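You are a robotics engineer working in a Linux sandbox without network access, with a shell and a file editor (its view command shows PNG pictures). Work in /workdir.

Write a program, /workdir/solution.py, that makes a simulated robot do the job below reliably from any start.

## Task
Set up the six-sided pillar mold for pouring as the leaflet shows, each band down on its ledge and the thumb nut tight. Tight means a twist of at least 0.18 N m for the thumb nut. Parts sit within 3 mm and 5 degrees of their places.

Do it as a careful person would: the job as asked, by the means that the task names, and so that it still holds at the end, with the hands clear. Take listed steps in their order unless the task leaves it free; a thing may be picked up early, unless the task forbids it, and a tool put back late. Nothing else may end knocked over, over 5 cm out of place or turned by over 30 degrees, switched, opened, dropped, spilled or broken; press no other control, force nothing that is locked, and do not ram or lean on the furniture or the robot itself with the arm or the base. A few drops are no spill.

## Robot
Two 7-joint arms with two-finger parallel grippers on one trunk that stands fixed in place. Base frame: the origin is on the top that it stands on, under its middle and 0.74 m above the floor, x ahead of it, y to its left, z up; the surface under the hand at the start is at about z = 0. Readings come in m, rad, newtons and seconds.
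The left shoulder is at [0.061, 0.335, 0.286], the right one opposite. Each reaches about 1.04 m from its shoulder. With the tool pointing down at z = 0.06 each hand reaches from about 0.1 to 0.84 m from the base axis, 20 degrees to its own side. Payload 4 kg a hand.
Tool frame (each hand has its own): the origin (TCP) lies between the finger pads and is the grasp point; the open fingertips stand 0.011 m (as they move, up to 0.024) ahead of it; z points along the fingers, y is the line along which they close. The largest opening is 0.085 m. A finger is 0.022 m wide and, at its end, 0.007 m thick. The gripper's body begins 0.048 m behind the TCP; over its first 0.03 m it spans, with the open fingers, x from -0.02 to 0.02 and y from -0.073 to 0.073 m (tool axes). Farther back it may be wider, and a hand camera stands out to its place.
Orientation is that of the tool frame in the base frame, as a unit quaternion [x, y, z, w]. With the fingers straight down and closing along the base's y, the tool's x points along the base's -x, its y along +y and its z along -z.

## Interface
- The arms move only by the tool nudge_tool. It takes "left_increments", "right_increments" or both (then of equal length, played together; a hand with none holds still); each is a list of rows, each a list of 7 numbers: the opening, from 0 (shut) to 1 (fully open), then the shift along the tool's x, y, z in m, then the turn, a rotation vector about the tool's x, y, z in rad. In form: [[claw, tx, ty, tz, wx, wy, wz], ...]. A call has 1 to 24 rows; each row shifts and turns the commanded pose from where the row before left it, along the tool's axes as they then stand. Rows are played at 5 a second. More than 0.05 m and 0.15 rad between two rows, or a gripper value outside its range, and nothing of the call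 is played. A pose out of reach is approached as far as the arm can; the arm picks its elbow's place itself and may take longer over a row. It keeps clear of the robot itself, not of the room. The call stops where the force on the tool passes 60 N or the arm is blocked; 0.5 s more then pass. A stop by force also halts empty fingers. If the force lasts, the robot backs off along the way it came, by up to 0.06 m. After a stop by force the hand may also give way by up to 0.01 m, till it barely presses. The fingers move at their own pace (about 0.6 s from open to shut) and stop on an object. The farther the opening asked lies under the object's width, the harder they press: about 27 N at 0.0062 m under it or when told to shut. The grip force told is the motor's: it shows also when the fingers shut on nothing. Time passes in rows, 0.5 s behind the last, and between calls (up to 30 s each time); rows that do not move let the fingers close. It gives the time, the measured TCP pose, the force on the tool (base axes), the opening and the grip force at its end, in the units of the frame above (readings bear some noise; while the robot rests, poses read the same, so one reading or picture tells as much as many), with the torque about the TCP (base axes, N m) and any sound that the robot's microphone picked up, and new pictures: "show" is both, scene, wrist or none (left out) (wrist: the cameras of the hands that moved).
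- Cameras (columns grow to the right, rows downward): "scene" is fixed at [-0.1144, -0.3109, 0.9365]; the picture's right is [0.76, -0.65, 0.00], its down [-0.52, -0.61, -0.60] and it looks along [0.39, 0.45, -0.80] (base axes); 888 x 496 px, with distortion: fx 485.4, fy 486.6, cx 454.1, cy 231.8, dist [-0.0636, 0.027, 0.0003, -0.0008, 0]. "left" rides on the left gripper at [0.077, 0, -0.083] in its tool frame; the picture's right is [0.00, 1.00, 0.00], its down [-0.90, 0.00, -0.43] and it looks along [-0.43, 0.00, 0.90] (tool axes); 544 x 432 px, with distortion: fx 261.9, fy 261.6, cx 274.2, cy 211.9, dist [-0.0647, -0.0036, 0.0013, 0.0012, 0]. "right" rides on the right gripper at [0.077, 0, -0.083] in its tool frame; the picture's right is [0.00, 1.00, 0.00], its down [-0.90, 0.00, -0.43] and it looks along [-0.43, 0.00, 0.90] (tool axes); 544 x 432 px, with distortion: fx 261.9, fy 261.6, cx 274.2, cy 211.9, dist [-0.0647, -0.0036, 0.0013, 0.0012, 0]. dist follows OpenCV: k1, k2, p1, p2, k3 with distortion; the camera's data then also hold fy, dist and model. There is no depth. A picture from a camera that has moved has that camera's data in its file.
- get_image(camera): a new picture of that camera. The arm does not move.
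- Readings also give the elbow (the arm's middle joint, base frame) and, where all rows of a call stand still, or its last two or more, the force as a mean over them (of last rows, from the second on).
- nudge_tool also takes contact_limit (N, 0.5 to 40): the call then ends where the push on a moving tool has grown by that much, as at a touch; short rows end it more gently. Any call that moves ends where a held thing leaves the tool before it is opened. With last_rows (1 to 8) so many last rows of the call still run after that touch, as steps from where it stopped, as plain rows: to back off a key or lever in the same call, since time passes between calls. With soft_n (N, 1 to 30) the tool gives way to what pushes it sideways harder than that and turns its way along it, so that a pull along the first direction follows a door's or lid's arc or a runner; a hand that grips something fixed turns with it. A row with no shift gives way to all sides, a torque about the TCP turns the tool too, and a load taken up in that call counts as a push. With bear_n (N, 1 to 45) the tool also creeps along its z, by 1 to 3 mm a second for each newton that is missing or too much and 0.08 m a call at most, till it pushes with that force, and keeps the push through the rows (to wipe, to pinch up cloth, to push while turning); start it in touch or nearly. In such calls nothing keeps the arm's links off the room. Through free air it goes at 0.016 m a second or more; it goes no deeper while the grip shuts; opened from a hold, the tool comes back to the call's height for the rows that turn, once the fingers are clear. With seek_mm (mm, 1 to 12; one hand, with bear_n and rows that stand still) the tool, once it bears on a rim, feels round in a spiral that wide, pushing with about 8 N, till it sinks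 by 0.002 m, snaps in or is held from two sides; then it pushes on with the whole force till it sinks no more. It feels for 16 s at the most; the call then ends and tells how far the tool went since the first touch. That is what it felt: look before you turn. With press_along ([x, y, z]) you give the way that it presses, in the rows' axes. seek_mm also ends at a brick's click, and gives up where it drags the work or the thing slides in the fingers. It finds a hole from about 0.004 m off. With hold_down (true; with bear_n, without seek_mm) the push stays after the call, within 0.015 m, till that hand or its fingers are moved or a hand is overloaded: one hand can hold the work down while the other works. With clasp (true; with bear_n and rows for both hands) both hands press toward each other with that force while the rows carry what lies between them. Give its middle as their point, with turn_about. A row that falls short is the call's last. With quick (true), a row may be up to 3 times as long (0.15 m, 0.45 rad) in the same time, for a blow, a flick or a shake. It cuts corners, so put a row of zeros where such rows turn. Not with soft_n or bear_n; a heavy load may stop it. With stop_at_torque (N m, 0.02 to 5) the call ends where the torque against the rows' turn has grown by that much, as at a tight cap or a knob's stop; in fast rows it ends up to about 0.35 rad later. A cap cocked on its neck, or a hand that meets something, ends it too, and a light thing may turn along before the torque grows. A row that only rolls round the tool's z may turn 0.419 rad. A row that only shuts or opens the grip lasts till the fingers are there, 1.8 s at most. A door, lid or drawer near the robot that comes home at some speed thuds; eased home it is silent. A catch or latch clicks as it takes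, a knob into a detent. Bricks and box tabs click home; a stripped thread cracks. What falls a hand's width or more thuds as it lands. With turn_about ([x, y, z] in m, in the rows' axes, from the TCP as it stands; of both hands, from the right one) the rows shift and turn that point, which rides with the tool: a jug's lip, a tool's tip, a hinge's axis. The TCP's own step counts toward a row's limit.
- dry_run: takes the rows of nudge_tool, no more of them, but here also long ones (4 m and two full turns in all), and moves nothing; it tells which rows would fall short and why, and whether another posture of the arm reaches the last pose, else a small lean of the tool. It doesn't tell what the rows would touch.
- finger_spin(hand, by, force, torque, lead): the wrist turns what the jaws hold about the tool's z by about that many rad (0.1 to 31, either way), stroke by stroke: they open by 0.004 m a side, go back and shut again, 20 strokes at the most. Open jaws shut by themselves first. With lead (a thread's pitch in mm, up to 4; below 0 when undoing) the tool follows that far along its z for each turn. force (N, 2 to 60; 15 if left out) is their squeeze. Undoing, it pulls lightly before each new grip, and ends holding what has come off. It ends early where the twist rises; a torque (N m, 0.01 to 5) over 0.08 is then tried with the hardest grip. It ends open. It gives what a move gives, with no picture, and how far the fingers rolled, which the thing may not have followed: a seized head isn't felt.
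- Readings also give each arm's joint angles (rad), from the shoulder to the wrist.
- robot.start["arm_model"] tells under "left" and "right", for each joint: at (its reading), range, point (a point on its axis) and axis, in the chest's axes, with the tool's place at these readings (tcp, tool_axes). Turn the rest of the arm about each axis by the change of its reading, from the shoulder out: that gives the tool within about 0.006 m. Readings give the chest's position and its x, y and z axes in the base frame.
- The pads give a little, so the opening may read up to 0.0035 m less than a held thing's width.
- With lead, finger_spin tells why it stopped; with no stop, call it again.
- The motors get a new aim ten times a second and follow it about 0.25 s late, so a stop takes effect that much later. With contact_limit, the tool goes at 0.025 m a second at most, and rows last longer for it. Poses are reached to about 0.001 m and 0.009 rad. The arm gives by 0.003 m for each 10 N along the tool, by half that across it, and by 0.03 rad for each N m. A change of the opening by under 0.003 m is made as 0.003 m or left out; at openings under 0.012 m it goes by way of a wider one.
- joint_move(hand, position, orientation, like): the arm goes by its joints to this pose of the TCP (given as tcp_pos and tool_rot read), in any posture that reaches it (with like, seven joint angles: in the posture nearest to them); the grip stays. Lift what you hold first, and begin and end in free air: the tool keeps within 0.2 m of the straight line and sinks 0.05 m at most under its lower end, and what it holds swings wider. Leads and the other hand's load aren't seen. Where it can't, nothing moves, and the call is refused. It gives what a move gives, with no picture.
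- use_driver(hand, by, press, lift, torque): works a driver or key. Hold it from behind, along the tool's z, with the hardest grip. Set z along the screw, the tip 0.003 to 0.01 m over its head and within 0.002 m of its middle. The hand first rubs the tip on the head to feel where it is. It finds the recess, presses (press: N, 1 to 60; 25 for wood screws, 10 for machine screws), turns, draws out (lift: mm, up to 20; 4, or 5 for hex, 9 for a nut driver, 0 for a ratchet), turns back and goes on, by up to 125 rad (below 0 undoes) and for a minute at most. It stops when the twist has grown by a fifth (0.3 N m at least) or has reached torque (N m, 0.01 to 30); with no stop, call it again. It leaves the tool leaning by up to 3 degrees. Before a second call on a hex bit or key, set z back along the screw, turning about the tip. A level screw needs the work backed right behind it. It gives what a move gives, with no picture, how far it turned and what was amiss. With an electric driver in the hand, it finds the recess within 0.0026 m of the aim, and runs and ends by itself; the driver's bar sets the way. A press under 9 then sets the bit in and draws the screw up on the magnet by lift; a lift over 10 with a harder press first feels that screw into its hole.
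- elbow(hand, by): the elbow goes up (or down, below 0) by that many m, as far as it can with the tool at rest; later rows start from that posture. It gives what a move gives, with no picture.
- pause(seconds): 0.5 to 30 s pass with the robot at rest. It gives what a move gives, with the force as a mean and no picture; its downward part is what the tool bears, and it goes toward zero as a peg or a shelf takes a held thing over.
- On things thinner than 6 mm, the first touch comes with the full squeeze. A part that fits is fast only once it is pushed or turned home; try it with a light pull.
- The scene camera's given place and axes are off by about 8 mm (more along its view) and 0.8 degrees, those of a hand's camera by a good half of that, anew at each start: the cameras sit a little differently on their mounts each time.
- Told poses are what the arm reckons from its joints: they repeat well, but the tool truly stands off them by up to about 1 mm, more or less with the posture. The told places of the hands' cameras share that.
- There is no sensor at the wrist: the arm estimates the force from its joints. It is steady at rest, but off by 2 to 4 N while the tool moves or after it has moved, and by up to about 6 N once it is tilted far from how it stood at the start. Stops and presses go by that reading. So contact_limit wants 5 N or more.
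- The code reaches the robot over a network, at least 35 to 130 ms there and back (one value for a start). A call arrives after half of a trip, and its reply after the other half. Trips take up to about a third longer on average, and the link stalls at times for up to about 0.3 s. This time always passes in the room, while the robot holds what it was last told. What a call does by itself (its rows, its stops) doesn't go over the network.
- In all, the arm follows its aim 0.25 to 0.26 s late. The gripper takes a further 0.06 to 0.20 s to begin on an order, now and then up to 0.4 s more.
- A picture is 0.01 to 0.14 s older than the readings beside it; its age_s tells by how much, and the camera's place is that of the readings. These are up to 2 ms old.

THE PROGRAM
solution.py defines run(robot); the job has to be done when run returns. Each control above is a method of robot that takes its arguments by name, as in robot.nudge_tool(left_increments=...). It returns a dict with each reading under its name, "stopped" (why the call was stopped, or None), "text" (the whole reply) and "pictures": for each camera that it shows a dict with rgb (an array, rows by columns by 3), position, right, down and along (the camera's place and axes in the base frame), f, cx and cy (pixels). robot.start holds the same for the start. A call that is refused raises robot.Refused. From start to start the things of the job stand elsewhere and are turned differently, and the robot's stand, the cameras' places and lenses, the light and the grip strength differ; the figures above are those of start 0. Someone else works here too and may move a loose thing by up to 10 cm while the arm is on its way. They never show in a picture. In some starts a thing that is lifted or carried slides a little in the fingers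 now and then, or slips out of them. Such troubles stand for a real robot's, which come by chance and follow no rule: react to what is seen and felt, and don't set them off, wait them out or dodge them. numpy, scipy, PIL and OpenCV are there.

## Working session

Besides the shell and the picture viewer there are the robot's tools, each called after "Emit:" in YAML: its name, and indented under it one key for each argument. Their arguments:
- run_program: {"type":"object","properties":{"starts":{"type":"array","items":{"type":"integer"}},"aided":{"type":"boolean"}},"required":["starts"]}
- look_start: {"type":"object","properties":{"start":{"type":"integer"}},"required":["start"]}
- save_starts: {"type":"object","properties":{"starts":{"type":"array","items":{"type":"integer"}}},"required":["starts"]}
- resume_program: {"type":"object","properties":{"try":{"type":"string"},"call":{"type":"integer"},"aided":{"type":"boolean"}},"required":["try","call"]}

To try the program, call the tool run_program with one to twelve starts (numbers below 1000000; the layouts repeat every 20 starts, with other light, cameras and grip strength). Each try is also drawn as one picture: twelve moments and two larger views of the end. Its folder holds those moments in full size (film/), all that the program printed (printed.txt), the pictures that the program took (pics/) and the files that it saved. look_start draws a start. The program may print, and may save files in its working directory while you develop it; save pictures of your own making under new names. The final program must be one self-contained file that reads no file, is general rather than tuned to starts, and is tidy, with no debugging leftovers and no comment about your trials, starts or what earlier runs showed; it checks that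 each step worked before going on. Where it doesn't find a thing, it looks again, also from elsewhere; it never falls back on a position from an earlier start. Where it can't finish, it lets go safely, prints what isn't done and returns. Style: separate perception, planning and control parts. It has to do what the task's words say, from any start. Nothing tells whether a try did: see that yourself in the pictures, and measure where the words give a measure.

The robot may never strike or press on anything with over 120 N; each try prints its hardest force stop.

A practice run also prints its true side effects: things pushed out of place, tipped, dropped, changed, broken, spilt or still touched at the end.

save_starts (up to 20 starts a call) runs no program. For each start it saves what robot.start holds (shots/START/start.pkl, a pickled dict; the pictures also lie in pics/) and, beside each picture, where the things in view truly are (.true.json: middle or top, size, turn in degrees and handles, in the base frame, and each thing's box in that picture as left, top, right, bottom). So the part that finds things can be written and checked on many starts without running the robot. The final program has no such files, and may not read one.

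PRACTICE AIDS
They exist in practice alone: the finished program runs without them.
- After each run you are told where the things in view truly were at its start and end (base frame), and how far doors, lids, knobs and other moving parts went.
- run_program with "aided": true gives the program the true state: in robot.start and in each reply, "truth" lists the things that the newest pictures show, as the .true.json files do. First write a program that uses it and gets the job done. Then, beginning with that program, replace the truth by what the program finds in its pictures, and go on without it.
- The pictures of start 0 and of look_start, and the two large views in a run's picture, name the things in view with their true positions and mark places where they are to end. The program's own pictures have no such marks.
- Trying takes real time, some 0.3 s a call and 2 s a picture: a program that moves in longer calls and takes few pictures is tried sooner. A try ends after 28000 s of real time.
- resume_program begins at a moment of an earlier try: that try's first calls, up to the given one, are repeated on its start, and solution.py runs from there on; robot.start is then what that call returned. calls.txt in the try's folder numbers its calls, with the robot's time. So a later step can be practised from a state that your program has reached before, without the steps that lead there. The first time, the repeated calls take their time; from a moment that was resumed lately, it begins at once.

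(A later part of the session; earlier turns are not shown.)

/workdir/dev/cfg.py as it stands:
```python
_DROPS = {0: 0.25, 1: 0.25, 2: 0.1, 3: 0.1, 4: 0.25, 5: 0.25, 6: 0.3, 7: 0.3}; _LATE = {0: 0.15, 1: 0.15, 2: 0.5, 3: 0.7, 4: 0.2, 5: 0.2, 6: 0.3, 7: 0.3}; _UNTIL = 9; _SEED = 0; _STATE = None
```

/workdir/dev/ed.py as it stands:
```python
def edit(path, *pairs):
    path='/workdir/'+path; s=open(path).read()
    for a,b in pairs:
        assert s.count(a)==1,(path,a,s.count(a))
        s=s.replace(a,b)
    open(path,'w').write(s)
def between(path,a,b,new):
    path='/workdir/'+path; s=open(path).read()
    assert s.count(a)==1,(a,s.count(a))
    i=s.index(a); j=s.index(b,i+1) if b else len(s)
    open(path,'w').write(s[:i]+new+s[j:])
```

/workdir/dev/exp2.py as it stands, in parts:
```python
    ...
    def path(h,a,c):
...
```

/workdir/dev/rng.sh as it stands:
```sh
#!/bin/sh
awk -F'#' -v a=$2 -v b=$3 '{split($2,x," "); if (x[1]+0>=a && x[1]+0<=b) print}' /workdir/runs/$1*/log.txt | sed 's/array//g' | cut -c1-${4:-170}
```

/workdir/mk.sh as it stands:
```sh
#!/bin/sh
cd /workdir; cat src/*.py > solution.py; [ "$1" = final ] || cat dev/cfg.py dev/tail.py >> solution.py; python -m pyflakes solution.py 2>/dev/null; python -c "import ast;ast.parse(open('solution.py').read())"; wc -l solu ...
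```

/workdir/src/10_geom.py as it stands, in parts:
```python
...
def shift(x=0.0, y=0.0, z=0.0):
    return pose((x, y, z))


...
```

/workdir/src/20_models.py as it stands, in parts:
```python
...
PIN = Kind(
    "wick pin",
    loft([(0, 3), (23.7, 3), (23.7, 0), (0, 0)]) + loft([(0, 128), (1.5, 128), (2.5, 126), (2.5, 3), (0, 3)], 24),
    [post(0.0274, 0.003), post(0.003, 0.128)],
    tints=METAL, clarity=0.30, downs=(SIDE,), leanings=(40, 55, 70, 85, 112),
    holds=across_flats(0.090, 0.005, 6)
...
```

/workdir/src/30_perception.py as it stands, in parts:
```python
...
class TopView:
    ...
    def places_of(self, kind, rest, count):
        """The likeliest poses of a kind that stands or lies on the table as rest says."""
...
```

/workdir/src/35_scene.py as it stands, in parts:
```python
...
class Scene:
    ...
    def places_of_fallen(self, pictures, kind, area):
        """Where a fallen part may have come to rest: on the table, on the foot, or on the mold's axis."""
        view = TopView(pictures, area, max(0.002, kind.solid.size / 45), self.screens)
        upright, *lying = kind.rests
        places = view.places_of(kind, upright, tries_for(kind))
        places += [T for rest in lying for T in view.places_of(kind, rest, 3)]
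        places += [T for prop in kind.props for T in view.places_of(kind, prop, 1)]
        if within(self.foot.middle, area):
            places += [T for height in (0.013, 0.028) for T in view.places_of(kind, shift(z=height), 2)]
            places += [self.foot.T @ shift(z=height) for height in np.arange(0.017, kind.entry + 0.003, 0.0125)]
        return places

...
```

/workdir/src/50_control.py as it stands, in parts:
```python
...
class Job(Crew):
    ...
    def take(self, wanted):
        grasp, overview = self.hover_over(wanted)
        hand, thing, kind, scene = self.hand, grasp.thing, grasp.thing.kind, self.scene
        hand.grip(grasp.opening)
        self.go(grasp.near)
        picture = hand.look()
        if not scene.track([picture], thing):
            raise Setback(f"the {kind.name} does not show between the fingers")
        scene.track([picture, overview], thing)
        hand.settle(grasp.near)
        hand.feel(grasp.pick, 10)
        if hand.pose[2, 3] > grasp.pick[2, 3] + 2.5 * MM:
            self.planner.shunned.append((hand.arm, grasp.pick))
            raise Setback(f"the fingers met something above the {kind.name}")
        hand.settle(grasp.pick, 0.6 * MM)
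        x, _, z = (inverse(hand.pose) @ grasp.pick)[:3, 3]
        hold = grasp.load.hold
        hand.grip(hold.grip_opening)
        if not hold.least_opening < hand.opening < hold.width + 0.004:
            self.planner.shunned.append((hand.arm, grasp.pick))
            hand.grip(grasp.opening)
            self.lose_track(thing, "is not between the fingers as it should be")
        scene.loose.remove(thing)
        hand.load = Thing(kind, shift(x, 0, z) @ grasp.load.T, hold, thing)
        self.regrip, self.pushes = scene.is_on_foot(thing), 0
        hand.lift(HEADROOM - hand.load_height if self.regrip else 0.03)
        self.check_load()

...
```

```bash
cd /workdir; cat src/20_models.py; cat dev/moldlib.py; cat dev/resume.py; cat dev/tail.py
```

```text
# ======================================================================================
# Models of the parts and of the robot
# ======================================================================================


OPEN = 0.085
SIDE = np.array([0.0, 1.0, 0.0])
FAINT = 0.25    # a share of an outline that is more than bare table ever shows,
CLEAR = 0.45    # and one that is more than the edges of the mold can feign


@dataclass(eq=False)
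class Hold:
    """Where the pads take a part, in its frame. Only a true hold is exact enough for putting it in."""

    point: np.ndarray
    closing: np.ndarray
    width: float
    true: bool = True
    squeeze: float = OPEN   # how far under the width the fingers are sent
    cost: float = 0.0       # for a hold that is second choice

    @property
    def grip_opening(self):
        return max(0.0, self.width - self.squeeze)

    @property
    def least_opening(self):
        """The fingers are empty if they read less."""
        return max(0.4 * self.width, self.width - 0.009, self.grip_opening + 0.0007)

    @property
    def let_go_opening(self):
        return min(OPEN, 1.2 * self.width + 0.01)


@dataclass(eq=False)
class Kind:
    """A kind of thing. Its frame lies under its axis; a corner of its hexagon points along x."""

    name: str
    solid: Solid
    blocks: list
    tints: list                 # colours beside the table's: log of red/green, blue/green, brightness
    clarity: float              # the share of its outline that has to show in a picture
    period: float = SIXTH       # the turn about z that leaves it looking the same
    downs: tuple = (SIDE, UP)   # what may face the table once it has fallen
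    leanings: tuple = ()        # degrees by which it may topple until something props it up
    reversible: bool = False    # whether it is the same either way up
    mistakes: tuple = ()        # turns about z that leave much of its outline where it was
    holds: list = field(default_factory=list)
    makeshifts: list = field(default_factory=list)  # further holds, to get it out of a tight place
    most_tilt: float = 25 * DEG     # of the hand that puts it in
    seat: float = 0.0           # height of its underside in the finished mold,
    entry: float = 0.0          # where it first meets the mold,
    release: float = 0.0        # and where the hand lets go of it
    push: float = 12.0          # the force at which lowering it ends
    slack: float = 0.005        # how far over the release height that may be
    tolerance: float = 0.0025   # how far over its seat the cameras may then see it,
    most_lean: float = 4 * DEG  # and how far from upright

    @cached_property
    def rests(self):
        """The ways in which it stays on a table, upright first."""
        return [np.eye(4)] + [self.solid.lying(down) for down in self.downs]

    @property
    def props(self):
        """Some of the ways in which it leans on other things."""
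        return [self.solid.tipped(down, angle * DEG) for down in self.downs if not down[2] for angle in self.leanings]

    @property
    def twins(self):
        """The turns that leave it looking the same."""
        return [turn(yaw) for yaw in np.arange(0, 6.2, self.period or SIXTH / 2)]


def level(angle):
    return np.array([np.cos(angle), np.sin(angle), 0.0])


def across_flats(height, width, count=3):
    return [Hold(height * UP, level(SIXTH / 2 + np.pi / count * k), width) for k in range(count)]


def across_corners(height, width, count=3):
    return [Hold(height * UP, level(SIXTH * k), width / np.cos(SIXTH / 2), true=False) for k in range(count)]


def across_ends(radius, width, count=6, **options):
    """Holds on the top and the underside of a part that lies on its side."""
    return [Hold(radius * level(angle) + width / 2 * UP, UP, width, **options)
            for angle in SIXTH / 2 + np.arange(count) * 2 * np.pi / count]


def on_wall(side, height=0.101, width=0.003, **options):
    """The hold on a half's middle wall (side 0) or on one of its side walls."""
    normal = level(np.pi / 2 + side * SIXTH)
    return Hold((0.0209 + width / 2) * normal + height * UP, normal, width, **options)


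def near_edge(side, *at):
    """The hold on a side wall, moved towards its free edge."""
    hold = on_wall(side, *at)
    return replace(hold, point=hold.point + 0.004 * side * np.cross(UP, hold.closing), true=False)


def across_seam(height, width):
    """The hold on both edges of a half."""
    return Hold(np.array([0.0, 0.003, height]), level(0.0), width, true=False)


def band(outer):
    inner = outer - 3.2
    return loft([(inner, 14.5), (inner + 0.8, 16), (outer, 16), (outer, 0), (inner + 0.8, 0), (inner, 1.5)])


METAL = [(-0.07, 0.15, 0.15), (0.0, -0.03, -0.30)]     # as it mirrors the ceiling, and the table
LEAFLET_SLOPE = pose((0, -0.0965, 0.0), (np.arctan2(0.265, 0.193), 0, 0))

LEAFLET = Kind(
    "leaflet", slab((-0.21, 0, -0.001), (0.21, 0.327, 0.001)).moved(LEAFLET_SLOPE),
    [Block(LEAFLET_SLOPE @ shift(0, 0.164), 0.213, 0.166, 0.0, -0.06, 0.004),
     Block(shift(0, 0.03), 0.21, 0.07, 0.0, 0.0, 0.05),
     Block(shift(0, 0.63), 2.0, 0.5, 0.0, 0.0, 0.14),
     Block(shift(0, 0.75), 2.0, 0.5, 0.0, 0.0, 0.36)],
    tints=[(-0.06, 0.15, 0.28)], clarity=0.15, period=2 * np.pi)
FOOT = Kind(
    "foot", loft([(0, 14), (24.4, 14), (24.4, 26), (26.3, 30), (31.2, 30), (31.2, 13), (62, 13), (62, 0), (0, 0)]),
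    [post(0.072, 0.014), post(0.036, 0.030)],
    tints=[(-0.20, 0.23, -0.30)], clarity=0.30)
PIN = Kind(
    "wick pin",
    loft([(0, 3), (23.7, 3), (23.7, 0), (0, 0)]) + loft([(0, 128), (1.5, 128), (2.5, 126), (2.5, 3), (0, 3)], 24),
    [post(0.0274, 0.003), post(0.003, 0.128)],
    tints=METAL, clarity=0.30, downs=(SIDE,), leanings=(40, 55, 70, 85, 112),
    holds=across_flats(0.090, 0.005, 6)
    + [replace(hold, true=False) for height in (0.050, 0.110) for hold in across_flats(height, 0.005, 6)],
    makeshifts=across_flats(0.025, 0.005, 6) + across_ends(0.0165, 0.003, 12),
    seat=0.014, entry=0.030, release=0.014)
SEAL = Kind(
    "seal",
    loft([(0, 24), (20.7, 24), (20.7, 3), (23.8, 3), (23.8, 0), (0, 0)])
    + loft([(0, 24), (2.8, 24), (2.8, 0), (0, 0)], 24),
    [post(0.0274, 0.003), post(0.0238, 0.024)],
    tints=[(0.62, -0.06, -0.52)], clarity=0.38,
    holds=[replace(hold, squeeze=hold.width - 0.036)
           for hold in across_flats(0.014, 0.0412) + across_corners(0.0145, 0.0412)],
    makeshifts=across_ends(0.010, 0.024, squeeze=0.005),
    seat=0.017, entry=0.142, release=0.133, push=25.0)
HALF = Kind(
    "mold half",
    loft([(21.1, 110), (22.9, 110), (24.1, 106.7), (24.1, 76), (26.3, 76), (26.3, 22), (29, 22), (29, 14), (24.1, 14),
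          (24.1, 0), (21.1, 0)], 6, 3),
    [Block(turn(k * SIXTH) @ shift(0, 0.0224 + grow), 0.0138, 0.0015 + grow, 0.0, 0.0, top)
     for k in (-1, 0, 1) for grow, top in ((0.0, 0.110), (0.0023, 0.022))],
    tints=METAL, clarity=FAINT, period=2 * np.pi, mistakes=(SIXTH, -SIXTH),
    downs=(SIDE, -SIDE, level(SIXTH / 2), level(np.pi - SIXTH / 2), UP), leanings=(25, 50, 72),
    holds=[on_wall(0), on_wall(1, cost=1.5), on_wall(-1, cost=1.5), near_edge(1), near_edge(-1),
           across_seam(0.095, 0.0552), across_seam(0.062, 0.0598)],
    makeshifts=[near_edge(side, *at) for side in (0, 1, -1)
                for at in ((0.006, 0.003), (0.036, 0.0052), (0.062, 0.0052))],
    most_tilt=4 * DEG, seat=0.020, entry=0.041, release=0.020, slack=0.0045, tolerance=0.0045, most_lean=1.5 * DEG)
WIDE_BAND = Kind(
    "wide band", band(29.85), [post(0.034, 0.016)],
    tints=[(-0.36, 0.55, -0.62)], clarity=0.42, downs=(SIDE,), reversible=True,
    holds=across_flats(0.0095, 0.059) + across_corners(0.008, 0.059), makeshifts=across_ends(0.024, 0.016),
    seat=0.042, entry=0.130, release=0.080)
NARROW_BAND = Kind(
    "narrow band", band(27.9), [post(0.032, 0.016)],
    tints=[(0.46, -0.62, -0.51)], clarity=0.42, downs=(SIDE,), reversible=True,
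    holds=across_flats(0.0095, 0.0552) + across_corners(0.008, 0.0552), makeshifts=across_ends(0.022, 0.016),
    seat=0.096, entry=0.130, release=0.096)
CAP = Kind(
    "centering cap",
    loft([(19.1, 15), (28.3, 15), (28.3, 0), (25.8, 0), (24.5, 10.3), (19.1, 10.3)])
    + loft([(2.9, 15), (8.6, 15), (8.6, 6), (2.9, 6)], 24),
    [post(0.0324, 0.015)],
    tints=[(-0.05, 0.14, -0.74)], clarity=0.30,
    holds=across_flats(0.009, 0.056) + across_corners(0.0075, 0.056), makeshifts=across_ends(0.022, 0.015),
    seat=0.1195, entry=0.142, release=0.1195)
NUT = Kind(
    "thumb nut", loft([(0, 20), (13, 20), (14, 19), (14, 8.6), (7, 8.6), (7, 0), (2.6, 0), (2.6, 12), (0, 12)], 24),
    [post(0.014, 0.020)],
    tints=[(0.12, -0.52, -0.05), (0.19, -0.75, -0.35)], clarity=0.40, period=0.0, downs=(SIDE, SIDE - UP, UP),
    holds=across_flats(0.0135, 0.028, 6), makeshifts=across_ends(0.0, 0.020, 1),
    most_tilt=4 * DEG, seat=0.135, entry=0.142, release=0.140, slack=0.0015)

ORDER = [PIN, SEAL, HALF, HALF, WIDE_BAND, NARROW_BAND, CAP, NUT]


@dataclass(eq=False)
class Thing:
    kind: Kind
    T: np.ndarray
    hold: Hold = None       # if it is held; T is then in the frame of the tool,
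    origin: object = None   # and this is the same part where it lay before

    @property
    def held(self):
        return self.hold is not None

    @property
    def clarity(self):
        """The share of its outline that has to show."""
        return self.kind.clarity if lean_of(self.T) < DEG else FAINT

    @property
    def middle(self):
        return apply(self.T, self.kind.solid.middle)

    @property
    def top(self):
        return apply(self.T, self.kind.solid.triangles)[..., 2].max()

    @property
    def blocks(self):
        return [block.moved(self.T) for block in self.kind.blocks]


PAD_HALF_WIDTH = 0.011
PAD_DEPTH = 0.008       # a hold's point lies this far behind the fingertips
CAMERA_MOUNT = pose((0.077, 0, -0.083), (0, -np.arctan2(0.43, 0.9028), 0)) @ turn(np.pi / 2)
MAST = [post(0.050, 0.10), Block(shift(-0.03), 0.102, 0.027, 0.0, 0.085, 0.13),
        Block(shift(-0.08), 0.08, 0.0, 0.022, 0.1, 1.0)]


def fingertip(opening):
    """How far the fingertips stand ahead of the TCP; they swing forward as they close."""
    return np.sqrt(0.0571 ** 2 - (opening / 2 - 0.0049) ** 2) - 0.032


def hand_solid(opening):
    """What of the hand may hide things from its own camera, in the tool frame."""
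    y, tip = opening / 2, fingertip(opening)
    link = np.arctan2(y + 0.0077 - 0.0132, tip - 0.0445 + 0.0775)
    finger = (slab((-0.012, y - 0.0005, tip - 0.040), (0.012, y + 0.009, tip + 0.001))
              + slab((-0.014, y + 0.004, tip - 0.040), (0.014, y + 0.016, tip - 0.010))
              + slab((-0.015, y + 0.004, tip - 0.060), (0.015, y + 0.034, tip - 0.036))
              + slab((-0.021, -0.009, 0), (0.021, 0.009, 0.066)).moved(pose((0, 0.0132, -0.0775), (-link, 0, 0)))
              + slab((-0.015, y + 0.02, -0.10), (0.015, 0.074, tip - 0.058)))
    return (finger + finger.moved(turn(np.pi)) + slab((-0.023, -0.04, -0.10), (0.023, 0.04, -0.048))).plain()


@lru_cache(64)
def hand_balls(opening):
    """Balls (x, y, z, radius) that fill the pads, and those that fill the rest of the hand."""
    y, tip = opening / 2, fingertip(opening)
    pad = [(x, y + 0.004, tip - back, 0.004) for x in (-0.0075, 0, 0.0075) for back in (0.0035, 0.010, 0.018)]
    links = [(x, y + 0.007, tip - back, 0.007) for x in (-0.006, 0.006) for back in (0.020, 0.032)]
    elbow = np.array([y + 0.023, tip - 0.050])
    for t in (0, 0.33, 0.67, 1):
        links.append((0, *((1 - t) * elbow + t * np.array([0.058, -0.080])), 0.013))
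        knuckle = (1 - t) * np.array([y + 0.0077, tip - 0.0445]) + t * np.array([0.0132, -0.0775])
        links += [(x, *knuckle, 0.007) for x in (-0.013, 0.013)]
    body = [(x, y, -0.057, 0.009) for x in (-0.011, 0, 0.011) for y in (-0.012, 0, 0.012)]
    body += [(0, 0, -0.092, 0.037), (0, 0, -0.12, 0.042), (0.082, 0, -0.095, 0.030), (0.052, 0, -0.11, 0.022)]
    body += [(-0.058, y, -0.17, 0.024) for y in (-0.026, 0, 0.026)]
    body += [(0, 0, -back, 0.049) for back in (0.16, 0.2, 0.24, 0.28)]
    mirror = np.array([1, -1, 1, 1])
    return np.concatenate([pad, pad * mirror]), np.concatenate([links, links * mirror, body])


exec(open('/workdir/dev/load.py').read())
K={k.name:k for k in NAMES.values()}
def rebuild(s):
    sc=Scene(); sc.calibrated=True
    for n,T,h in s['scene']:
        if h: continue
        elif n=='leaflet': sc.leaflet=Thing(LEAFLET,T)
        elif n=='foot': sc.foot=Thing(FOOT,T)
        elif norm((T[:3,3]-sc.foot.T[:3,3])[:2])<0.005 and T[2,2]>0.999: sc.built.append(Thing(K[n],inverse(sc.foot.T)@T))
        else: sc.loose.append(Thing(K[n],T))
    return sc
def case(c):
    return rebuild(c['shots'][-1]),[Picture(s,s['tcp'],Mount(s['mount']),s['opening']) for s in c['shots']]
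def extra(run,lo,hi):
    S=[s for s in pickle.load(open(glob.glob(f'/workdir/runs/{run}*/shots.pkl')[0],'rb')) if lo<=s['call']<=hi]
    return dict(run=run,call=hi,shots=S)
def seat_of(sc,kind,yaw=0):
    c=sc.pin_tip[:2] if kind in (SEAL,CAP,NUT) else (0,0)
    return shift(*c,kind.seat)@turn(yaw)
# RUN call placed|lost|none until : writes cfg.py with the state at a shot
import pickle,glob,sys
S=pickle.load(open(glob.glob(f'/workdir/runs/{sys.argv[1]}*/shots.pkl')[0],'rb')); c=int(sys.argv[2]); s=min(S,key=lambda s:abs(s['call']-c))
st=dict(mounts={k:T.tolist() for k,T in S[-1]['mounts'].items()},things=[(n,T.tolist()) for n,T,h in s['scene'] if not h],held=[(n,T.tolist()) for n,T,h in s['scene'] if h],hand=s['hand'],what=sys.argv[3])
print(s['call'],s['tag'],[n for n,_ in st['things']])
open('/workdir/dev/cfg.py','w').write(f'_DROPS = {{}}; _UNTIL = {sys.argv[4]}; _SEED = 0\n_STATE = {st!r}\n')


# ---- development hooks ----
import pickle, traceback
_LOG = []; _TRUTH = {}; _N = [0]
_NAMES = {'mold foot': FOOT, 'wick pin': PIN, 'mold seal': SEAL, 'mold half': HALF, 'wide band': WIDE_BAND, 'narrow band': NARROW_BAND, 'centering cap': CAP, 'thumb nut': NUT}
_call = Hand.call
def _c(self, control, **a):
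    r = _call(self, control, **a); _N[0] += 1
    for ln in r['text'].split('\n'):
        if 'sound' in ln.lower() or 'heard' in ln.lower(): _say('   #%d SOUND' % _N[0], ln[:120])
    if r.get('pictures') and self.side in r['pictures']:
        d = dict(r['pictures'][self.side]); d.update(loaded=bool(self.load), hand=self.side, tcp=self.pose, opening=self.opening, truth=r.get('truth'), call=_N[0], tag=' '.join(f.name for f in traceback.extract_stack()[-6:-2]))
        _snap(); _LOG.append(d)
    if r['stopped'] and 'as much as was asked' not in str(r['stopped']) or _VERB: _say('   #%d' % _N[0], control, 'stopped:', r['stopped'], self.reading('force'))
    return r
Hand.call = _c
_VERB = False
def _snap():
    if _LOG and 'scene' not in _LOG[-1] and _JOB:
        j = _JOB[0]
        _LOG[-1]['scene'] = [(t.kind.name, t.T, t.held) for t in j.scene.things + [h.load for h in j.hands.values() if h.load]] + _EXTRA
        _LOG[-1]['mounts'] = {k: m.T for k, m in j.scene.mounts.items()}
        _LOG[-1]['mount'] = j.scene.mounts[_LOG[-1]['hand']].T
_JOB = []; _EXTRA = []; _OUT = []
def _say(*a):
    _OUT.append(' '.join(str(x) for x in a))
_print = print
def print(*a):
    _say('> #%d' % _N[0], *a)
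    if str(a[0])[0].isupper(): _print('#%d' % _N[0], ' '.join(map(str, a))[:150])
def _wrap(cls, name, after=None):
    f = getattr(cls, name)
    def g(self, *a, **k):
        r = f(self, *a, **k)
        if after: after(self, r, *a)
        return r
    setattr(cls, name, g)
def _load(sc, r, picture, load):
    _snap()
    d = load.T @ inverse(getattr(load, '_first', load.T)); load._first = getattr(load, '_first', load.T)
    _say('   #%d load %s %s agr %.2f open %.4f drift %s %s' % (_N[0], load.kind.name, r, agreement(sight([picture], load)), _JOB[0].hand.opening, np.round((load.T[:3, 3] - load._first[:3, 3]) / MM, 1), np.round(rotvec_of(d) / DEG, 1)))
_wrap(Scene, 'track_load', _load)
_wrap(Scene, 'track', lambda sc, r, pictures, thing, *a: _say('   #%d track %s %s %s %.1f agr %.2f' % (_N[0], thing.kind.name, r, np.round(thing.T[:2, 3] / MM, 1), yaw_of(thing.T) / DEG, agreement(sight(pictures, thing, sc.others(thing))))))
_wrap(Hand, 'feel', lambda h, r, goal, f: _say('   #%d feel left %s F %s' % (_N[0], np.round((h.pose[:3, 3] - goal[:3, 3]) / MM, 1), h.reading('force'))))
_RNG = [None]; _DONE = set()
_travel = Hand.travel
def _t(self, poses):
    names = [f.name for f in traceback.extract_stack()]
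    if self.load and 'put_in' in names and names[-2] == 'go':
        step = len(_JOB[0].scene.built)
        if step not in _DONE:
            _DONE.add(step)
            if _RNG[0].random() < _DROPS.get(step, 0):
                i = int(_RNG[0].integers(1, len(poses)))
                _travel(self, poses[:i])
                self.asked = min(OPEN, self.load.hold.width + 0.012)
                self.follow(poses[i:i + 2])
                self.grip(self.load.hold.grip_opening)
                print('Test drop', self.load.kind.name, i, len(poses), np.round(apply(self.pose, self.load.middle), 3))
                raise Setback('test drop')
    return _travel(self, poses)
Hand.travel = _t
_next = Job.next_move
def _b(self, kind):
    if len(self.scene.built) > _UNTIL: raise KeyError('end of test')
    return _next(self, kind)
Job.next_move = _b
def _restore(job, st):
    K = {k.name: k for k in ORDER}; sc = job.scene; sc.calibrated = True
    for side, T in st['mounts'].items(): sc.mounts[side].T = np.array(T)
    for n, T in st['things']:
        T = np.array(T)
        if n == 'leaflet': sc.leaflet = Thing(LEAFLET, T)
        elif n == 'foot': sc.foot = Thing(FOOT, T)
        elif norm((T[:3, 3] - sc.foot.T[:3, 3])[:2]) < 0.005 and T[2, 2] > 0.999: sc.built.append(Thing(K[n], inverse(sc.foot.T) @ T))
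        else: sc.loose.append(Thing(K[n], T))
    job.hand = [h for h in job.hands.values() if h.side == st['hand']][0]
    job.get_ready = lambda: None
    for n, T in st.get('held', []): job.hand.load = Thing(K[n], np.array(T), K[n].holds[0]); job.hand.asked = K[n].holds[0].grip_opening
    if st['what'] == 'placed': job.placed = job.planner.seats(ORDER[len(sc.built)])[0]
    if st['what'] == 'lost': job.lost_at = job.hand.pose[:3, 3]
def _found(sc, r, pictures, kind, *a):
    _snap()
    _say('   #%d found' % _N[0], kind.name, len(pictures), getattr(sc, 'dbg', ''), [(np.round(t.middle, 3), round(lean_of(t.T) / DEG)) for t in r])
_wrap(Scene, 'find_fallen', _found)
_wrap(Planner, 'next_grasp', lambda p, g, things: _say('   #%d grasp' % _N[0], g and (g.arm.side, g.thing.kind.name, g.load.hold.point, g.load.hold.true, g.room, np.round(tool_angles(g.pick) / DEG), np.round(g.pick[:3, 3], 3))))
_wrap(Job, 'set_down', lambda j, r, spot: _say('   #%d set down' % _N[0], np.round(r.middle, 3), round(lean_of(r.T) / DEG), np.round(tool_angles(j.hand.pose) / DEG)))
_wrap(Hand, 'grip', lambda h, r, o: _say('   #%d grip %.4f -> %.4f F %s' % (_N[0], o, h.opening, h.reading('finger_force'))))
def run(robot):
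    _RNG[0] = np.random.default_rng(int(sum(p['rgb'].sum() for p in robot.start['pictures'].values())) + _SEED)
    np.set_printoptions(precision=3, suppress=True, linewidth=200)
    job = Job(robot); _JOB.append(job)
    if _STATE: _restore(job, _STATE)
    try: job.run()
    except Exception:
        _print(traceback.format_exc()[-700:])
    _snap()
    import resource; _say('peak MB', resource.getrusage(resource.RUSAGE_SELF).ru_maxrss // 1024, 'cpu', resource.getrusage(resource.RUSAGE_SELF).ru_utime)
    pickle.dump(_LOG, open('shots.pkl', 'wb')); open('log.txt', 'w').write('\n'.join(_OUT) + '\n')
_wrap(Hand, 'try_twist', lambda h, r, a: _say('   #%d twist %.2f' % (_N[0], r)))
def _onmold(sc, part, pictures, kind, seat):
    if part:
        e = inverse(sc.foot.T @ seat) @ part.T
        _say('> #%d' % _N[0], kind.name + ':', np.round(e[:3, 3] / MM, 1), 'mm', np.round(rotvec_of(e) / DEG, 1))
_wrap(Scene, 'find_on_mold', _onmold)
_wrap(Hand, 'bear_down', lambda h, r, *a: _say('   #%d bear' % _N[0], a, 'z %.4f' % h.pose[2, 3], h.reading('force')))
_aim = Job.aim; _AIMS = Counter(); _WHEN = {}
def _a(self):
    _aim(self)
    step = len(self.scene.built); _AIMS[step] += 1
    if step not in _WHEN: _WHEN[step] = int(_RNG[0].integers(1, 3)) if _RNG[0].random() < globals().get('_LATE', {}).get(step, 0) else 0
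    if _AIMS[step] == _WHEN[step]:
        h = self.hand
        h.grip(min(OPEN, h.load.hold.width + 0.012)); h.grip(h.load.hold.grip_opening)
        print('Test drop late', h.load.kind.name, _WHEN[step], np.round(apply(h.pose, h.load.middle), 3))
Job.aim = _a
_wrap(Scene, 'find_fallen_in', lambda sc, r, pictures, kind: _say('   #%d found in mold' % _N[0], kind.name, r and (np.round(r.middle, 3), round(lean_of(r.T) / DEG))))
def _went(crew, r, goal):
    h = crew.hand
    if max(abs(h.joints[[0, 2, 4]])) > 1.7: _say('   #%d joints' % _N[0], h.side, h.joints)
_wrap(Crew, 'go', _went)
_wrap(Hand, 'take_posture', lambda h, r, j: _say('   #%d posture' % _N[0], h.side, h.joints, h.pose[:3, 3]))
```

```bash
cd /workdir; cat src/30_perception.py
```

```text
# ======================================================================================
# Perception
# ======================================================================================

OPPONENT = np.array([[1, 1, 1], [1, -1, 0], [1, 1, -2]], np.float32).T
SAMPLE_PX = 3.0


def gradients(channels):
    soft = cv2.GaussianBlur(channels, (0, 0), 0.7)
    return cv2.Sobel(soft, -1, 1, 0) / 8, cv2.Sobel(soft, -1, 0, 1) / 8


def edge_field(channels):
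    """For each pixel, the doubled angle of its edge as a vector that saturates at length 1."""
    gx, gy = gradients(channels)
    total = np.ones((1, 3), np.float32)
    xx, xy, yy = (cv2.transform(product, total) for product in (gx * gx, gx * gy, gy * gy))
    return cv2.merge([xx - yy, 2 * xy]) / (xx + yy + 30)[..., None]


def doubled(tangent):
    """The vector that edge_field holds on a clear edge along this direction."""
    x, y = np.moveaxis(unit(tangent), -1, 0)
    return np.stack([y * y - x * x, -2 * x * y], -1)


def read(image, pixels, interpolation=cv2.INTER_LINEAR):
    return cv2.remap(image, pixels.astype(np.float32), None, interpolation)


def hidden(points, triangles):
    """Which points lie behind a triangle, seen from the origin."""
    a, b, c = np.moveaxis(triangles, 1, 0)
    normal = np.cross(b - a, c - a)
    facing = dot(normal, a) < 0
    a, b, c, normal = a[facing], b[facing], c[facing], normal[facing]
    within = np.all([points @ np.cross(p, q).T <= 0 for p, q in ((a, b), (b, c), (c, a))], axis=0)
    depth = dot(normal, a) / np.minimum(points @ normal.T, -1e-18)
    return np.any(within & (depth < 1 - 0.4 * MM / norm(points)[:, None]), axis=1)


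def showing(solid, points, index, hiders=()):
    """Which edge points of a solid show from the origin."""
    facing = dot(solid.edges[index, 2:], points[:, None]) < 0
    shows = np.where(solid.smooth[index], facing[:, 0] != facing[:, 1], facing.any(axis=1))
    shows[shows] = ~hidden(points[shows], np.concatenate([solid.triangles, *hiders]))
    return shows


@dataclass(eq=False)
class Mount:
    """Where a camera truly sits on its hand."""

    T: np.ndarray = field(default_factory=CAMERA_MOUNT.copy)


class Picture:
    """A picture of a hand's camera. T is the tool's pose when it was taken."""

    def __init__(self, data, tool, mount, opening, load=None):
        self.T = self.told = tool
        self.mount, self.hand, self.load = mount, hand_solid(opening), load
        self.focal = np.array([data["f"], data.get("fy", data["f"])])
        self.centre = np.array([data["cx"], data["cy"]])
        self.distortion = data.get("dist", np.zeros(5))
        self.rgb = np.ascontiguousarray(data["rgb"], np.uint8)
        self.size = np.array(self.rgb.shape[1::-1])
        grain = np.median(np.hypot(*gradients(self.rgb @ OPPONENT))[:self.size[1] // 2], axis=(0, 1))
        self.mixing = OPPONENT / np.maximum(grain, 0.2)     # from colours to channels in units of their grain
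        self.edges = edge_field(self.rgb @ self.mixing)
        self.known = np.zeros(self.rgb.shape[:2], np.uint8)     # where edges are wiped out,
        self.veiled = self.known                                # and where none are asked for

    def without(self, things):
        """The same picture with the edges of these things wiped out."""
        bare = copy.copy(self)
        bare.veiled = self.mask(self.hiders(thing for thing in things if thing.kind is LEAFLET))
        bare.known = bare.veiled.copy()
        for s in (Sighting(self, thing, things) for thing in things):
            for x, y in np.round(s.pixels(s.frame())[0]).astype(int):
                cv2.circle(bare.known, (x, y), 2, 1, -1)
        bare.edges = self.edges * (1 - bare.known[..., None])
        return bare

    def blurred(self, width):
        """The same picture with edges that are felt from farther off."""
        soft = copy.copy(self)
        soft.edges = cv2.GaussianBlur(self.edges, (0, 0), width)
        return soft

    def to_camera(self, held=False):
        """From the base frame, or for a held thing from the tool frame, to the camera's."""
        return inverse(self.mount.T if held else self.T @ self.mount.T)

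    def project(self, points):
        k1, k2, p1, p2 = self.distortion[:4]
        depth = np.maximum(points[..., 2], 1e-4)
        x, y = np.clip(points[..., 0] / depth, -4, 4), np.clip(points[..., 1] / depth, -4, 4)
        r2 = np.minimum(x * x + y * y, 3.0)
        radial = 1 + k1 * r2 + k2 * r2 * r2
        return np.stack([x * radial + 2 * p1 * x * y + p2 * (r2 + 2 * x * x),
                         y * radial + p1 * (r2 + 2 * y * y) + 2 * p2 * x * y], -1) * self.focal + self.centre

    def frames(self, pixels):
        x, y = np.clip(pixels, 0, self.size - 1).astype(int).T
        return np.all((pixels > 4) & (pixels < self.size - 5), axis=-1) & (self.veiled[y, x] == 0)

    def triangles(self, thing):
        return apply(self.to_camera(thing.held) @ thing.T, thing.kind.solid.triangles)

    def hiders(self, things=(), but=None):
        """The triangles of things, of the hand and of its load, in the camera's frame."""
        shapes = [self.triangles(thing) for thing in [*things, self.load] if thing not in (None, but)]
        return shapes + [apply(self.to_camera(True), self.hand.triangles)]

    def mask(self, shapes):
        mask = np.zeros(self.rgb.shape[:2], np.uint8)
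        triangles = np.concatenate(shapes)
        for corners in self.project(triangles[triangles[..., 2].max(axis=1) > 0.02]):
            cv2.fillConvexPoly(mask, np.round(corners * 16).astype(np.int32), 1, shift=4)
        return mask

    def paleness(self):
        """An image that is white where the picture is clearly less yellow than the table."""
        light, _, yellow = cv2.split(cv2.blur(self.rgb @ OPPONENT, (3, 3)))
        yellow /= light + 12
        table = np.percentile(yellow[:self.size[1] // 2], 70)
        return np.interp(table - yellow, (0.04, 0.10), (0, 255)).astype(np.uint8)

    def tint(self, thing, others):
        """A thing's colour beside that of the table round it, or None if it hardly shows."""
        def grown(mask, width):
            return cv2.dilate(mask, np.ones((width, width), np.uint8))

        inside = self.mask([self.triangles(thing)])
        table = grown(inside | self.mask(self.hiders(others)), 7) == 0
        beside = table & (grown(inside, 31) > 0)
        if beside.sum() < 300:
            beside = table & (grown(inside, 121) > 0)
        pixels = [self.rgb[inside > self.mask(self.hiders())], self.rgb[beside]]
        if min(map(len, pixels)) < 60:
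            return None
        red, green, blue = np.subtract(*[np.log(np.median(p, axis=0) + 4) for p in pixels])
        return np.array([red - green, blue - green, green])

    def unexplained(self, thing, others):
        """The share of the changes of hue round a thing that its silhouette does not account for."""
        middle = apply(self.to_camera(), thing.middle)
        window = np.zeros(self.known.shape, np.uint8)
        radius = int(0.6 * thing.kind.solid.size * self.focal[0] / max(middle[2], 0.05))
        cv2.circle(window, tuple(self.project(middle).astype(int)), radius, 1, -1)
        window = window > self.mask(self.hiders(others))
        inside = self.mask([self.triangles(thing)])[window] > 0
        if min(inside.sum(), (~inside).sum()) < 30:
            return 1.0
        light = np.log(self.rgb[window] + 4.0)
        hue = light[:, ::2] - light[:, 1:2]
        return sum(part.mean() * hue[part].var(axis=0).sum() for part in (inside, ~inside)) / hue.var(axis=0).sum()


class Sighting:
    """The edges of one thing that one picture should show."""

    def __init__(self, picture, thing, others=()):
        self.picture, self.thing = picture, thing
        solid, C = thing.kind.solid, self.frame()
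        spacing = SAMPLE_PX * max(norm(apply(C, solid.middle)), 0.08) / picture.focal[0]
        points, index = solid.sample(spacing)
        framed = picture.frames(picture.project(apply(C, points)))
        points, index = points[framed], index[framed]
        shows = showing(solid.moved(C), apply(C, points), index, picture.hiders(others, thing))
        lines = solid.edges[index[shows], 1] - solid.edges[index[shows], 0]
        self.points, self.steps = points[shows], lines / np.ceil(norm(lines) / spacing)[:, None]
        self.weights = np.minimum(norm(self.pixels(C)[1]) / SAMPLE_PX, 1)

    def frame(self):
        return self.picture.to_camera(self.thing.held) @ self.thing.T

    def pixels(self, frames):
        """Where the points fall in the picture, and which way their edges run."""
        at = self.picture.project(apply(frames, self.points))
        return at, self.picture.project(apply(frames, self.points + self.steps)) - at

    def support(self, poses):
        """For each pose of the thing, how much of its outline falls on edges of the picture."""
        at, tangent = self.pixels(self.picture.to_camera(self.thing.held) @ poses)
        return dot(read(self.picture.edges, at), doubled(tangent)) @ self.weights

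    def match(self, radius):
        """Normals, distances along them to the nearest clear edges, and the trust in each."""
        at, tangent = self.pixels(self.frame())
        along = unit(tangent)
        normal = along[:, ::-1] * (-1, 1)
        reach = np.arange(-radius - 1, radius + 1.01, 0.5)
        rays = at[:, None] + reach[:, None] * normal[:, None]
        profile = np.mean([read(self.picture.rgb, rays + aside * along[:, None], cv2.INTER_CUBIC)
                           for aside in (-1.5, -0.5, 0.5, 1.5)], axis=0) @ self.picture.mixing
        slope = norm(profile[:, 2:] - profile[:, :-2])
        before, here, after = slope[:, :-2], slope[:, 1:-1], slope[:, 2:]
        merit = (here > before) * (here >= after) * np.sqrt(here) * np.exp(-1.4 * (reach[2:-2] / radius) ** 2)
        best = np.arange(len(at)), merit.argmax(axis=1)
        before, here, after = before[best], here[best], after[best]
        miss = reach[2:-2][best[1]] + 0.25 * (before - after) / np.minimum(before - 2 * here + after, -1e-6)
        trust = (merit[best] > 0) * here ** 2 / (here ** 2 + 100) * self.weights
        return normal, np.where(trust > 0, miss, 0), trust


def sight(pictures, thing, others=()):
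    return [s for s in (Sighting(picture, thing, others) for picture in pictures) if s.weights.sum() > 8]


def agreement(sightings, poses=None):
    """How well the pictures bear a thing out at its pose, or at each of these, from 0 to 1."""
    if poses is None:
        return agreement(sightings, sightings[0].thing.T[None])[0] if sightings else 0.0
    return sum(s.support(poses) for s in sightings) / (20 + sum(s.weights.sum() for s in sightings))


def evidence(sightings):
    """Grows with each piece of outline that shows, and shrinks with each that should show but does not."""
    return (agreement(sightings) - 0.2) * sum(s.weights.sum() for s in sightings)


class Freedom:
    """Lets a fit shift and turn its owner's pose about a pivot, by about the spread (mm, degrees)."""

    def __init__(self, owner, spread, pivot=None, prior=None):
        self.owner = owner
        self.spread = np.maximum(spread, 1e-3) * np.repeat([MM, DEG], 3)
        self.prior = owner.T if prior is None else prior
        self.pivot = shift(*self.prior[:3, 3]) if pivot is None else pivot

    def offset(self):
        D = inverse(self.pivot) @ self.owner.T @ inverse(self.prior) @ self.pivot
        return np.concatenate([D[:3, 3], rotvec_of(D)])

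    def posed(self, offsets):
        D = np.tile(np.eye(4), (len(offsets), 1, 1))
        D[:, :3, :3], D[:, :3, 3] = Rotation.from_rotvec(offsets[:, 3:]).as_matrix(), offsets[:, :3]
        return self.pivot @ D @ (inverse(self.pivot) @ self.prior)

    def sweep(self, sightings, steps, counts):
        """Moves the owner to the best pose on a grid of offsets."""
        if sightings:
            axes = [step * np.arange(-count, count + 1) for step, count in zip(steps, counts)]
            grid = np.array(list(itertools.product(*axes))) * np.repeat([MM, DEG], 3)
            poses = self.posed(self.offset() + grid)
            scores = np.concatenate([agreement(sightings, poses[i:i + 1000]) for i in range(0, len(poses), 1000)])
            self.owner.T = poses[np.argmax(scores)]

    def climb(self, sightings, draws):
        """Moves the owner to the best of many poses, scattered by the spread, that are not sunk into the table."""
        if sightings:
            poses = self.posed(self.offset() + np.pad(draws, ((1, 0), (0, 0))) * self.spread)
            poses[:, 2, 3] -= np.minimum(apply(poses, self.owner.kind.solid.corners)[..., 2].min(axis=1), 0)
            self.owner.T = poses[np.argmax(agreement(sightings, poses))]


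def wobble(picture):
    """The freedom of a picture's pose, which the arm knows only so well."""
    return Freedom(picture, (0.5, 0.5, 0.4, 0.08, 0.08, 0.08), picture.told, picture.told)


def refine(sightings, freedoms, radii=(2.5, 2, 1.5, 1.5)):
    """Moves the free poses until the outlines lie on the pictures' edges (Gauss-Newton)."""
    slots = {id(freedom.owner): i for i, freedom in enumerate(freedoms)}
    stiffness = 1 / np.concatenate([freedom.spread for freedom in freedoms]) ** 2
    for radius in radii:
        offsets = np.concatenate([freedom.offset() for freedom in freedoms])
        H, pull = np.diag(stiffness), -stiffness * offsets
        for s in sightings:
            picture, held = s.picture, s.thing.held
            normal, miss, trust = s.match(radius)
            trust = trust / (1 + (miss / (0.35 * radius)) ** 2) ** 2 / 0.6 ** 2
            X = apply(s.frame(), s.points)
            slope = np.stack([dot(picture.project(X + 1e-5 * axis) - picture.project(X), normal) / 1e-5
                              for axis in np.eye(3)], 1)
            links = [(s.thing, held, 1), (picture.mount, True, -1)] + [(picture, False, -1)] * (not held)
            J, columns = [], []
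            for owner, on_tool, sign in links:
                if id(owner) in slots:
                    i = slots[id(owner)]
                    F = picture.to_camera(on_tool) @ freedoms[i].pivot @ shift(*offsets[6 * i:6 * i + 3])
                    local = sign * slope @ F[:3, :3]
                    J += [local, np.cross(apply(inverse(F), X), local)]
                    columns += range(6 * i, 6 * i + 6)
            J = np.concatenate(J, 1)
            H[np.ix_(columns, columns)] += J.T @ (J * trust[:, None])
            pull[columns] += J.T @ (trust * miss)
        offsets += np.linalg.solve(H, pull)
        for freedom, offset in zip(freedoms, offsets.reshape(-1, 1, 6)):
            freedom.owner.T = freedom.posed(offset)[0]


class TopView:
    """Several pictures laid over each other on level planes: their edges and their paleness.

    A level edge of a thing falls on one line in all pictures only on the plane of its height.
    """

    def __init__(self, pictures, area, cell, hiders=()):
        self.pictures, self.cell = pictures, cell
        self.grid = np.stack(np.meshgrid(*[np.arange(low, high, cell) for low, high in zip(*area)]), -1)
        self.layers, self.images = {}, []
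        level = np.pad(self.grid, ((0, 0), (0, 0), (0, 1)), constant_values=0.02)
        self.free = np.all([block.distance(level) > 0 for thing in hiders for block in thing.blocks], axis=0)
        for picture in pictures:
            clear = cv2.erode(1 - picture.mask(picture.hiders(hiders)), np.ones((7, 7), np.uint8), borderValue=0)
            clear &= 1 - picture.known
            pixel = (picture.T @ picture.mount.T)[2, 3] / picture.focal[0]
            image = cv2.GaussianBlur(cv2.merge([picture.rgb, picture.paleness()]), (0, 0), 0.3 * cell / pixel)
            self.images.append((image, 255 * clear))

    def layer(self, level, channel):
        """Channels 0 and 1 hold the edges; channel 2 runs from -1 for table to 1 for pale things."""
        if level not in self.layers:
            points = np.pad(self.grid, ((0, 0), (0, 0), (0, 1)), constant_values=2 * self.cell * level)
            total, count = 0.0, 0.5
            for picture, images in zip(self.pictures, self.images):
                pixels = picture.project(apply(picture.to_camera(), points).astype(np.float32))
                image, clear = (read(image, pixels).astype(np.float32) for image in images)
                seen = (clear[..., None] > 252).astype(np.float32)
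                total += seen * cv2.merge([edge_field(image[..., :3] @ picture.mixing), image[..., 3] / 127.5 - 1])
                count += seen
            self.layers[level] = [np.round(127 * each).astype(np.int8) for each in cv2.split(total / count)]
        return self.layers[level][channel].astype(np.float32)

    def peaks(self, points, wanted, period, count):
        """The best places for a pattern: points, and for each yaw what the layers should hold at them."""
        levels = np.round(points[:, 2] / (2 * self.cell)).astype(int)
        radius = int(norm(points[:, :2]).max() / self.cell) + 2
        best, best_yaw = np.full(self.grid.shape[:2], -np.inf), np.zeros(self.grid.shape[:2])
        for yaw in np.linspace(0, period, int(period * radius / 2) + 1, endpoint=False):
            cells = np.round(apply(turn(yaw), points)[:, :2] / self.cell).astype(int) + radius
            score = 0.0
            for level, (channel, values) in itertools.product(set(levels), wanted(yaw).items()):
                kernel = np.zeros((2 * radius + 1,) * 2, np.float32)
                np.add.at(kernel, tuple(cells[levels == level].T[::-1]), values[levels == level])
                score += cv2.filter2D(self.layer(level, channel), -1, kernel, borderType=cv2.BORDER_CONSTANT)
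            best_yaw[score > best] = yaw
            best = np.maximum(best, score)
        peaks = np.argwhere((best == ndimage.maximum_filter(best, 7)) & (best > 0) & self.free)
        peaks = peaks[np.argsort(-best[tuple(peaks.T)])[:count]]
        return [shift(*self.grid[row, column]) @ turn(best_yaw[row, column]) for row, column in peaks]

    def places_of(self, kind, rest, count):
        """The likeliest poses of a kind that stands or lies on the table as rest says."""
        solid = kind.solid.moved(rest)
        points, index = solid.sample(self.cell)
        lines = unit(solid.edges[index, 1] - solid.edges[index, 0])
        eyes = [turn(a) @ shift(0.18, 0, -0.42) for a in np.arange(8) * np.pi / 4]
        weights = np.mean([showing(solid.moved(E), apply(E, points), index) for E in eyes], axis=0)
        weights *= 1 - lines[:, 2] ** 2
        level = (weights > 0) & (np.abs(lines[:, 2]) < 0.8)

        def wanted(yaw):
            return dict(enumerate(doubled(apply(turn(yaw), lines[level])[:, :2]).T * weights[level]))

        period = kind.period if abs(rest[2, 2]) > 0.99 else 2 * np.pi
        return [T @ rest for T in self.peaks(points[level], wanted, period, count)]

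    def places_of_leaflet(self, count):
        """The likeliest poses of a pale slope with bare table before it and beside it."""
        face = np.array(list(itertools.product(np.linspace(-0.2, 0.2, 21), np.linspace(0.01, 0.2, 8), [0])))
        beside = np.array(list(itertools.product((-0.24, -0.22, 0.22, 0.24), np.linspace(0, 0.1, 8), [0])))
        before = np.array(list(itertools.product(np.linspace(-0.2, 0.2, 21), (-0.11, -0.13), [0])))
        points = np.concatenate([apply(LEAFLET_SLOPE, face), apply(LEAFLET_SLOPE, beside), before])
        signs = np.where(np.arange(len(points)) < len(face), 1.0, -2.0)
        return self.peaks(points, lambda yaw: {2: signs}, 2 * np.pi, count)
```

```bash
cd /workdir; ls runs | tail -12; dev/rng.sh 056_start276 880 960 | head -60; cat dev/t30.py
```

```text
055_start254
055_start255
055_start258
055_start259
056_start260
056_start262
056_start264
056_start266
056_start268
056_start270
056_start273
056_start276
   #880 track thumb nut True [ 320.6 -177.5] -177.6 agr 0.78
   #880 track thumb nut True [ 320.6 -177.5] -176.4 agr 0.82
   #885 feel left [-0.3  0.6 -0.6] F [ 0.7 -1.6  0. ]
   #890 grip 0.0000 -> 0.0276 F 34.2
   #892 load thumb nut True agr 0.69 open 0.0276 drift [0. 0. 0.] [0. 0. 0.]
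   #895 grip 0.0000 -> 0.0000 F 27.2
> #895 Test drop thumb nut 10 13 [0.348 0.003 0.191]
> #895 Setback: test drop.
> #896 Setback: the thumb nut is not in the hand.
   #897 grip 0.0125 -> 0.0127 F 0.1
   #902 track foot True [348.7   4.1] -29.2 agr 0.70
   #902 found in mold thumb nut None
   #910 found thumb nut 4  []
   #940 found thumb nut 14  []
# find_fallen on shots lo..hi of a run: RUN lo hi kind radius x y
import sys; a=sys.argv; sys.argv=a[:1]
exec(open('/workdir/dev/t21.py').read())
S=[s for s in pickle.load(open(glob.glob(f'/workdir/runs/{a[1]}*/shots.pkl')[0],'rb')) if int(a[2])<=s['call']<=int(a[3])]
sc,pl,s,_=scene_at(a[1],int(a[2])); k=K[a[4]]; ps=[Picture(s,s['tcp'],Mount(s['mount']),s['opening']) for s in S]
t0=time.time(); F=sc.find_fallen(ps,k,nearby(np.array(a[6:8],float),float(a[5])) if len(a)>5 else sc.TABLE)
print(len(ps),sc.dbg,[(t.middle.round(3),round(lean_of(t.T)/DEG)) for t in F],time.time()-t0)
if F: sheet([cv2.resize(draw(p,F[:1],2,others=sc.things)[0],None,fx=.7,fy=.7) for p in ps[:4]],2,'/workdir/dev/o.png')
```

```bash
cd /workdir; export OMP_NUM_THREADS=1; cp -r src dev/old/src_056; python - <<'E'
import sys; sys.path.insert(0,'dev')
from ed import *
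edit('src/35_scene.py',
('''        """Where a fallen part may have come to rest: on the table, on the foot, or on the mold's axis."""''',
 '''        """Where a fallen part may have come to rest: on the table, on the foot, on the mold's top or on its axis."""'''),
('''            places += [T for height in (0.013, 0.028) for T in view.places_of(kind, shift(z=height), 2)]
''','''            top = max(part.top for part in self.mold if part.kind is not PIN)
            places += [T for height in (0.013, 0.028, top) for T in view.places_of(kind, shift(z=height), 2)]
'''))
E
echo '_DROPS = {}; _UNTIL = 9; _SEED = 0; _STATE = None' > dev/cfg.py; ./mk.sh; cat dev/t21.py; sed -i 's/sc\.dbg/""/' dev/t30.py; python dev/t30.py 056_start276 903 910 'thumb nut' 0.25 0.348 0.003
```

```text
2515 solution.py
# replays the planner on the scene of a shot: RUN call kind
exec(open('/workdir/dev/load.py').read())
K={k.name:k for k in NAMES.values()}
def scene_at(run,call):
    S=pickle.load(open(glob.glob(f'/workdir/runs/{run}*/shots.pkl')[0],'rb')); s=min(S,key=lambda s:abs(s['call']-call))
    sc=Scene(); sc.calibrated=True; load=None
    for n,T,h in s['scene']:
        if h: load=(K[n],T)
        elif n=='leaflet': sc.leaflet=Thing(LEAFLET,T)
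        elif n=='foot': sc.foot=Thing(FOOT,T)
        elif norm((T[:3,3]-sc.foot.T[:3,3])[:2])<0.005 and T[2,2]>0.999: sc.built.append(Thing(K[n],inverse(sc.foot.T)@T))
        else: sc.loose.append(Thing(K[n],T))
    n=int(run.split('start')[1]); st=pickle.load(open(f'/workdir/shots/{n%20}/start.pkl','rb'))
    return sc,Planner([Arm(st,x) for x in('left','right')],sc),s,load
if __name__=='__main__' and len(sys.argv)>3:
    sc,pl,s,_=scene_at(sys.argv[1],int(sys.argv[2])); k=K[sys.argv[3]]
    print([(t.kind.name,t.middle.round(3)) for t in sc.loose])
    t0=time.time(); g=pl.next_grasp(sc.loose_of(k))
    print(g and (g.arm.side,g.thing.kind.name,g.load.hold.point,g.load.hold.true,g.room,tool_angles(g.pick)/DEG,g.pick[:3,3]),time.time()-t0)
    if g: print(pl.spot_for(g.arm,g.load), pl.any_spot(g.arm,g.load))
4  [(array([ 0.347, -0.011,  0.145]), 0)] 8.898876905441284
```

```bash
cd /workdir; export OMP_NUM_THREADS=1; python - <<'E'
import sys; sys.path.insert(0,'dev')
from ed import *
edit('src/20_models.py',
('''    @property
    def let_go_opening(self):''','''    @property
    def most_opening(self):
        """They hold something else if they read more; a hold that is not true may take in a ledge."""
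        return self.width + (0.004 if self.true else 0.006)

    @property
    def let_go_opening(self):'''))
edit('src/50_control.py',
('hand.opening < hold.width + 0.004:','hand.opening < hold.most_opening:'))
E
python dev/resume.py 056_start276 899 lost 9; ./mk.sh; sed -n 895,903p runs/056_start276/calls.txt | cut -c1-150; grep -n "not between" runs/056_start262/log.txt | head
```

```text
899 look_at_mold look_at look_from look ['leaflet', 'foot', 'wick pin', 'seal', 'mold half', 'mold half', 'wide band', 'narrow band', 'centering cap']
2521 solution.py
895 1894.0 s nudge_tool
896 1894.8 s nudge_tool
897 1896.0 s nudge_tool
898 1897.5 s nudge_tool
899 1898.3 s nudge_tool
900 1901.7 s nudge_tool
901 1903.2 s elbow
902 1904.0 s nudge_tool
903 1905.5 s nudge_tool
172:> #534 Setback: the mold half is not between the fingers as it should be.
186:> #570 Setback: the mold half is not between the fingers as it should be.
200:> #603 Setback: the mold half is not between the fingers as it should be.
214:> #639 Setback: the mold half is not between the fingers as it should be.
228:> #677 Setback: the mold half is not between the fingers as it should be.
242:> #716 Setback: the mold half is not between the fingers as it should be.
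256:> #753 Setback: the mold half is not between the fingers as it should be.
```

Emit:
resume_program:
  try: "056_start276"
  call: 899

```text
start 276: the program ran to its end; ended at 2244 s after 94 calls; force stops 0; side effects: none; picture: runs/057_start276/film.png
truly, at the start (base frame, m): mold foot middle [0.349, 0.003, 0.015], turned -89.0 degrees; wick pin middle [0.389, 0.187, 0.064], turned -72.0 degrees; mold half middle [0.262, 0.185, 0.055], turned -36.0 degrees; mold half middle [0.357, 0.337, 0.055], turned -92.0 degrees; wide band middle [0.175, -0.144, 0.008], turned -31.0 degrees; narrow band middle [0.138, -0.023, 0.008], turned -134.0 degrees; centering cap middle [0.278, -0.193, 0.008], turned 9.0 degrees; thumb nut middle [0.308, -0.34, 0.01], turned -154.0 degrees; leaflet middle [0.566, -0.082, 0.133], turned -97.0 degrees
truly, at the end (base frame, m): mold foot middle [0.349, 0.004, 0.015], turned -89.0 degrees; wick pin middle [0.349, 0.003, 0.078], turned 88.0 degrees; mold half middle [0.342, 0.016, 0.075], turned 30.0 degrees; mold half middle [0.356, -0.009, 0.075], turned -150.0 degrees; wide band middle [0.349, 0.003, 0.05], turned 90.0 degrees; narrow band middle [0.349, 0.003, 0.104], turned 150.0 degrees; centering cap middle [0.349, 0.003, 0.127], turned 150.0 degrees; thumb nut middle [0.349, 0.003, 0.145], turned 139.0 degrees
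#87 Twist on the nut: 0.35 N m.
#94 The mold is set up.
```

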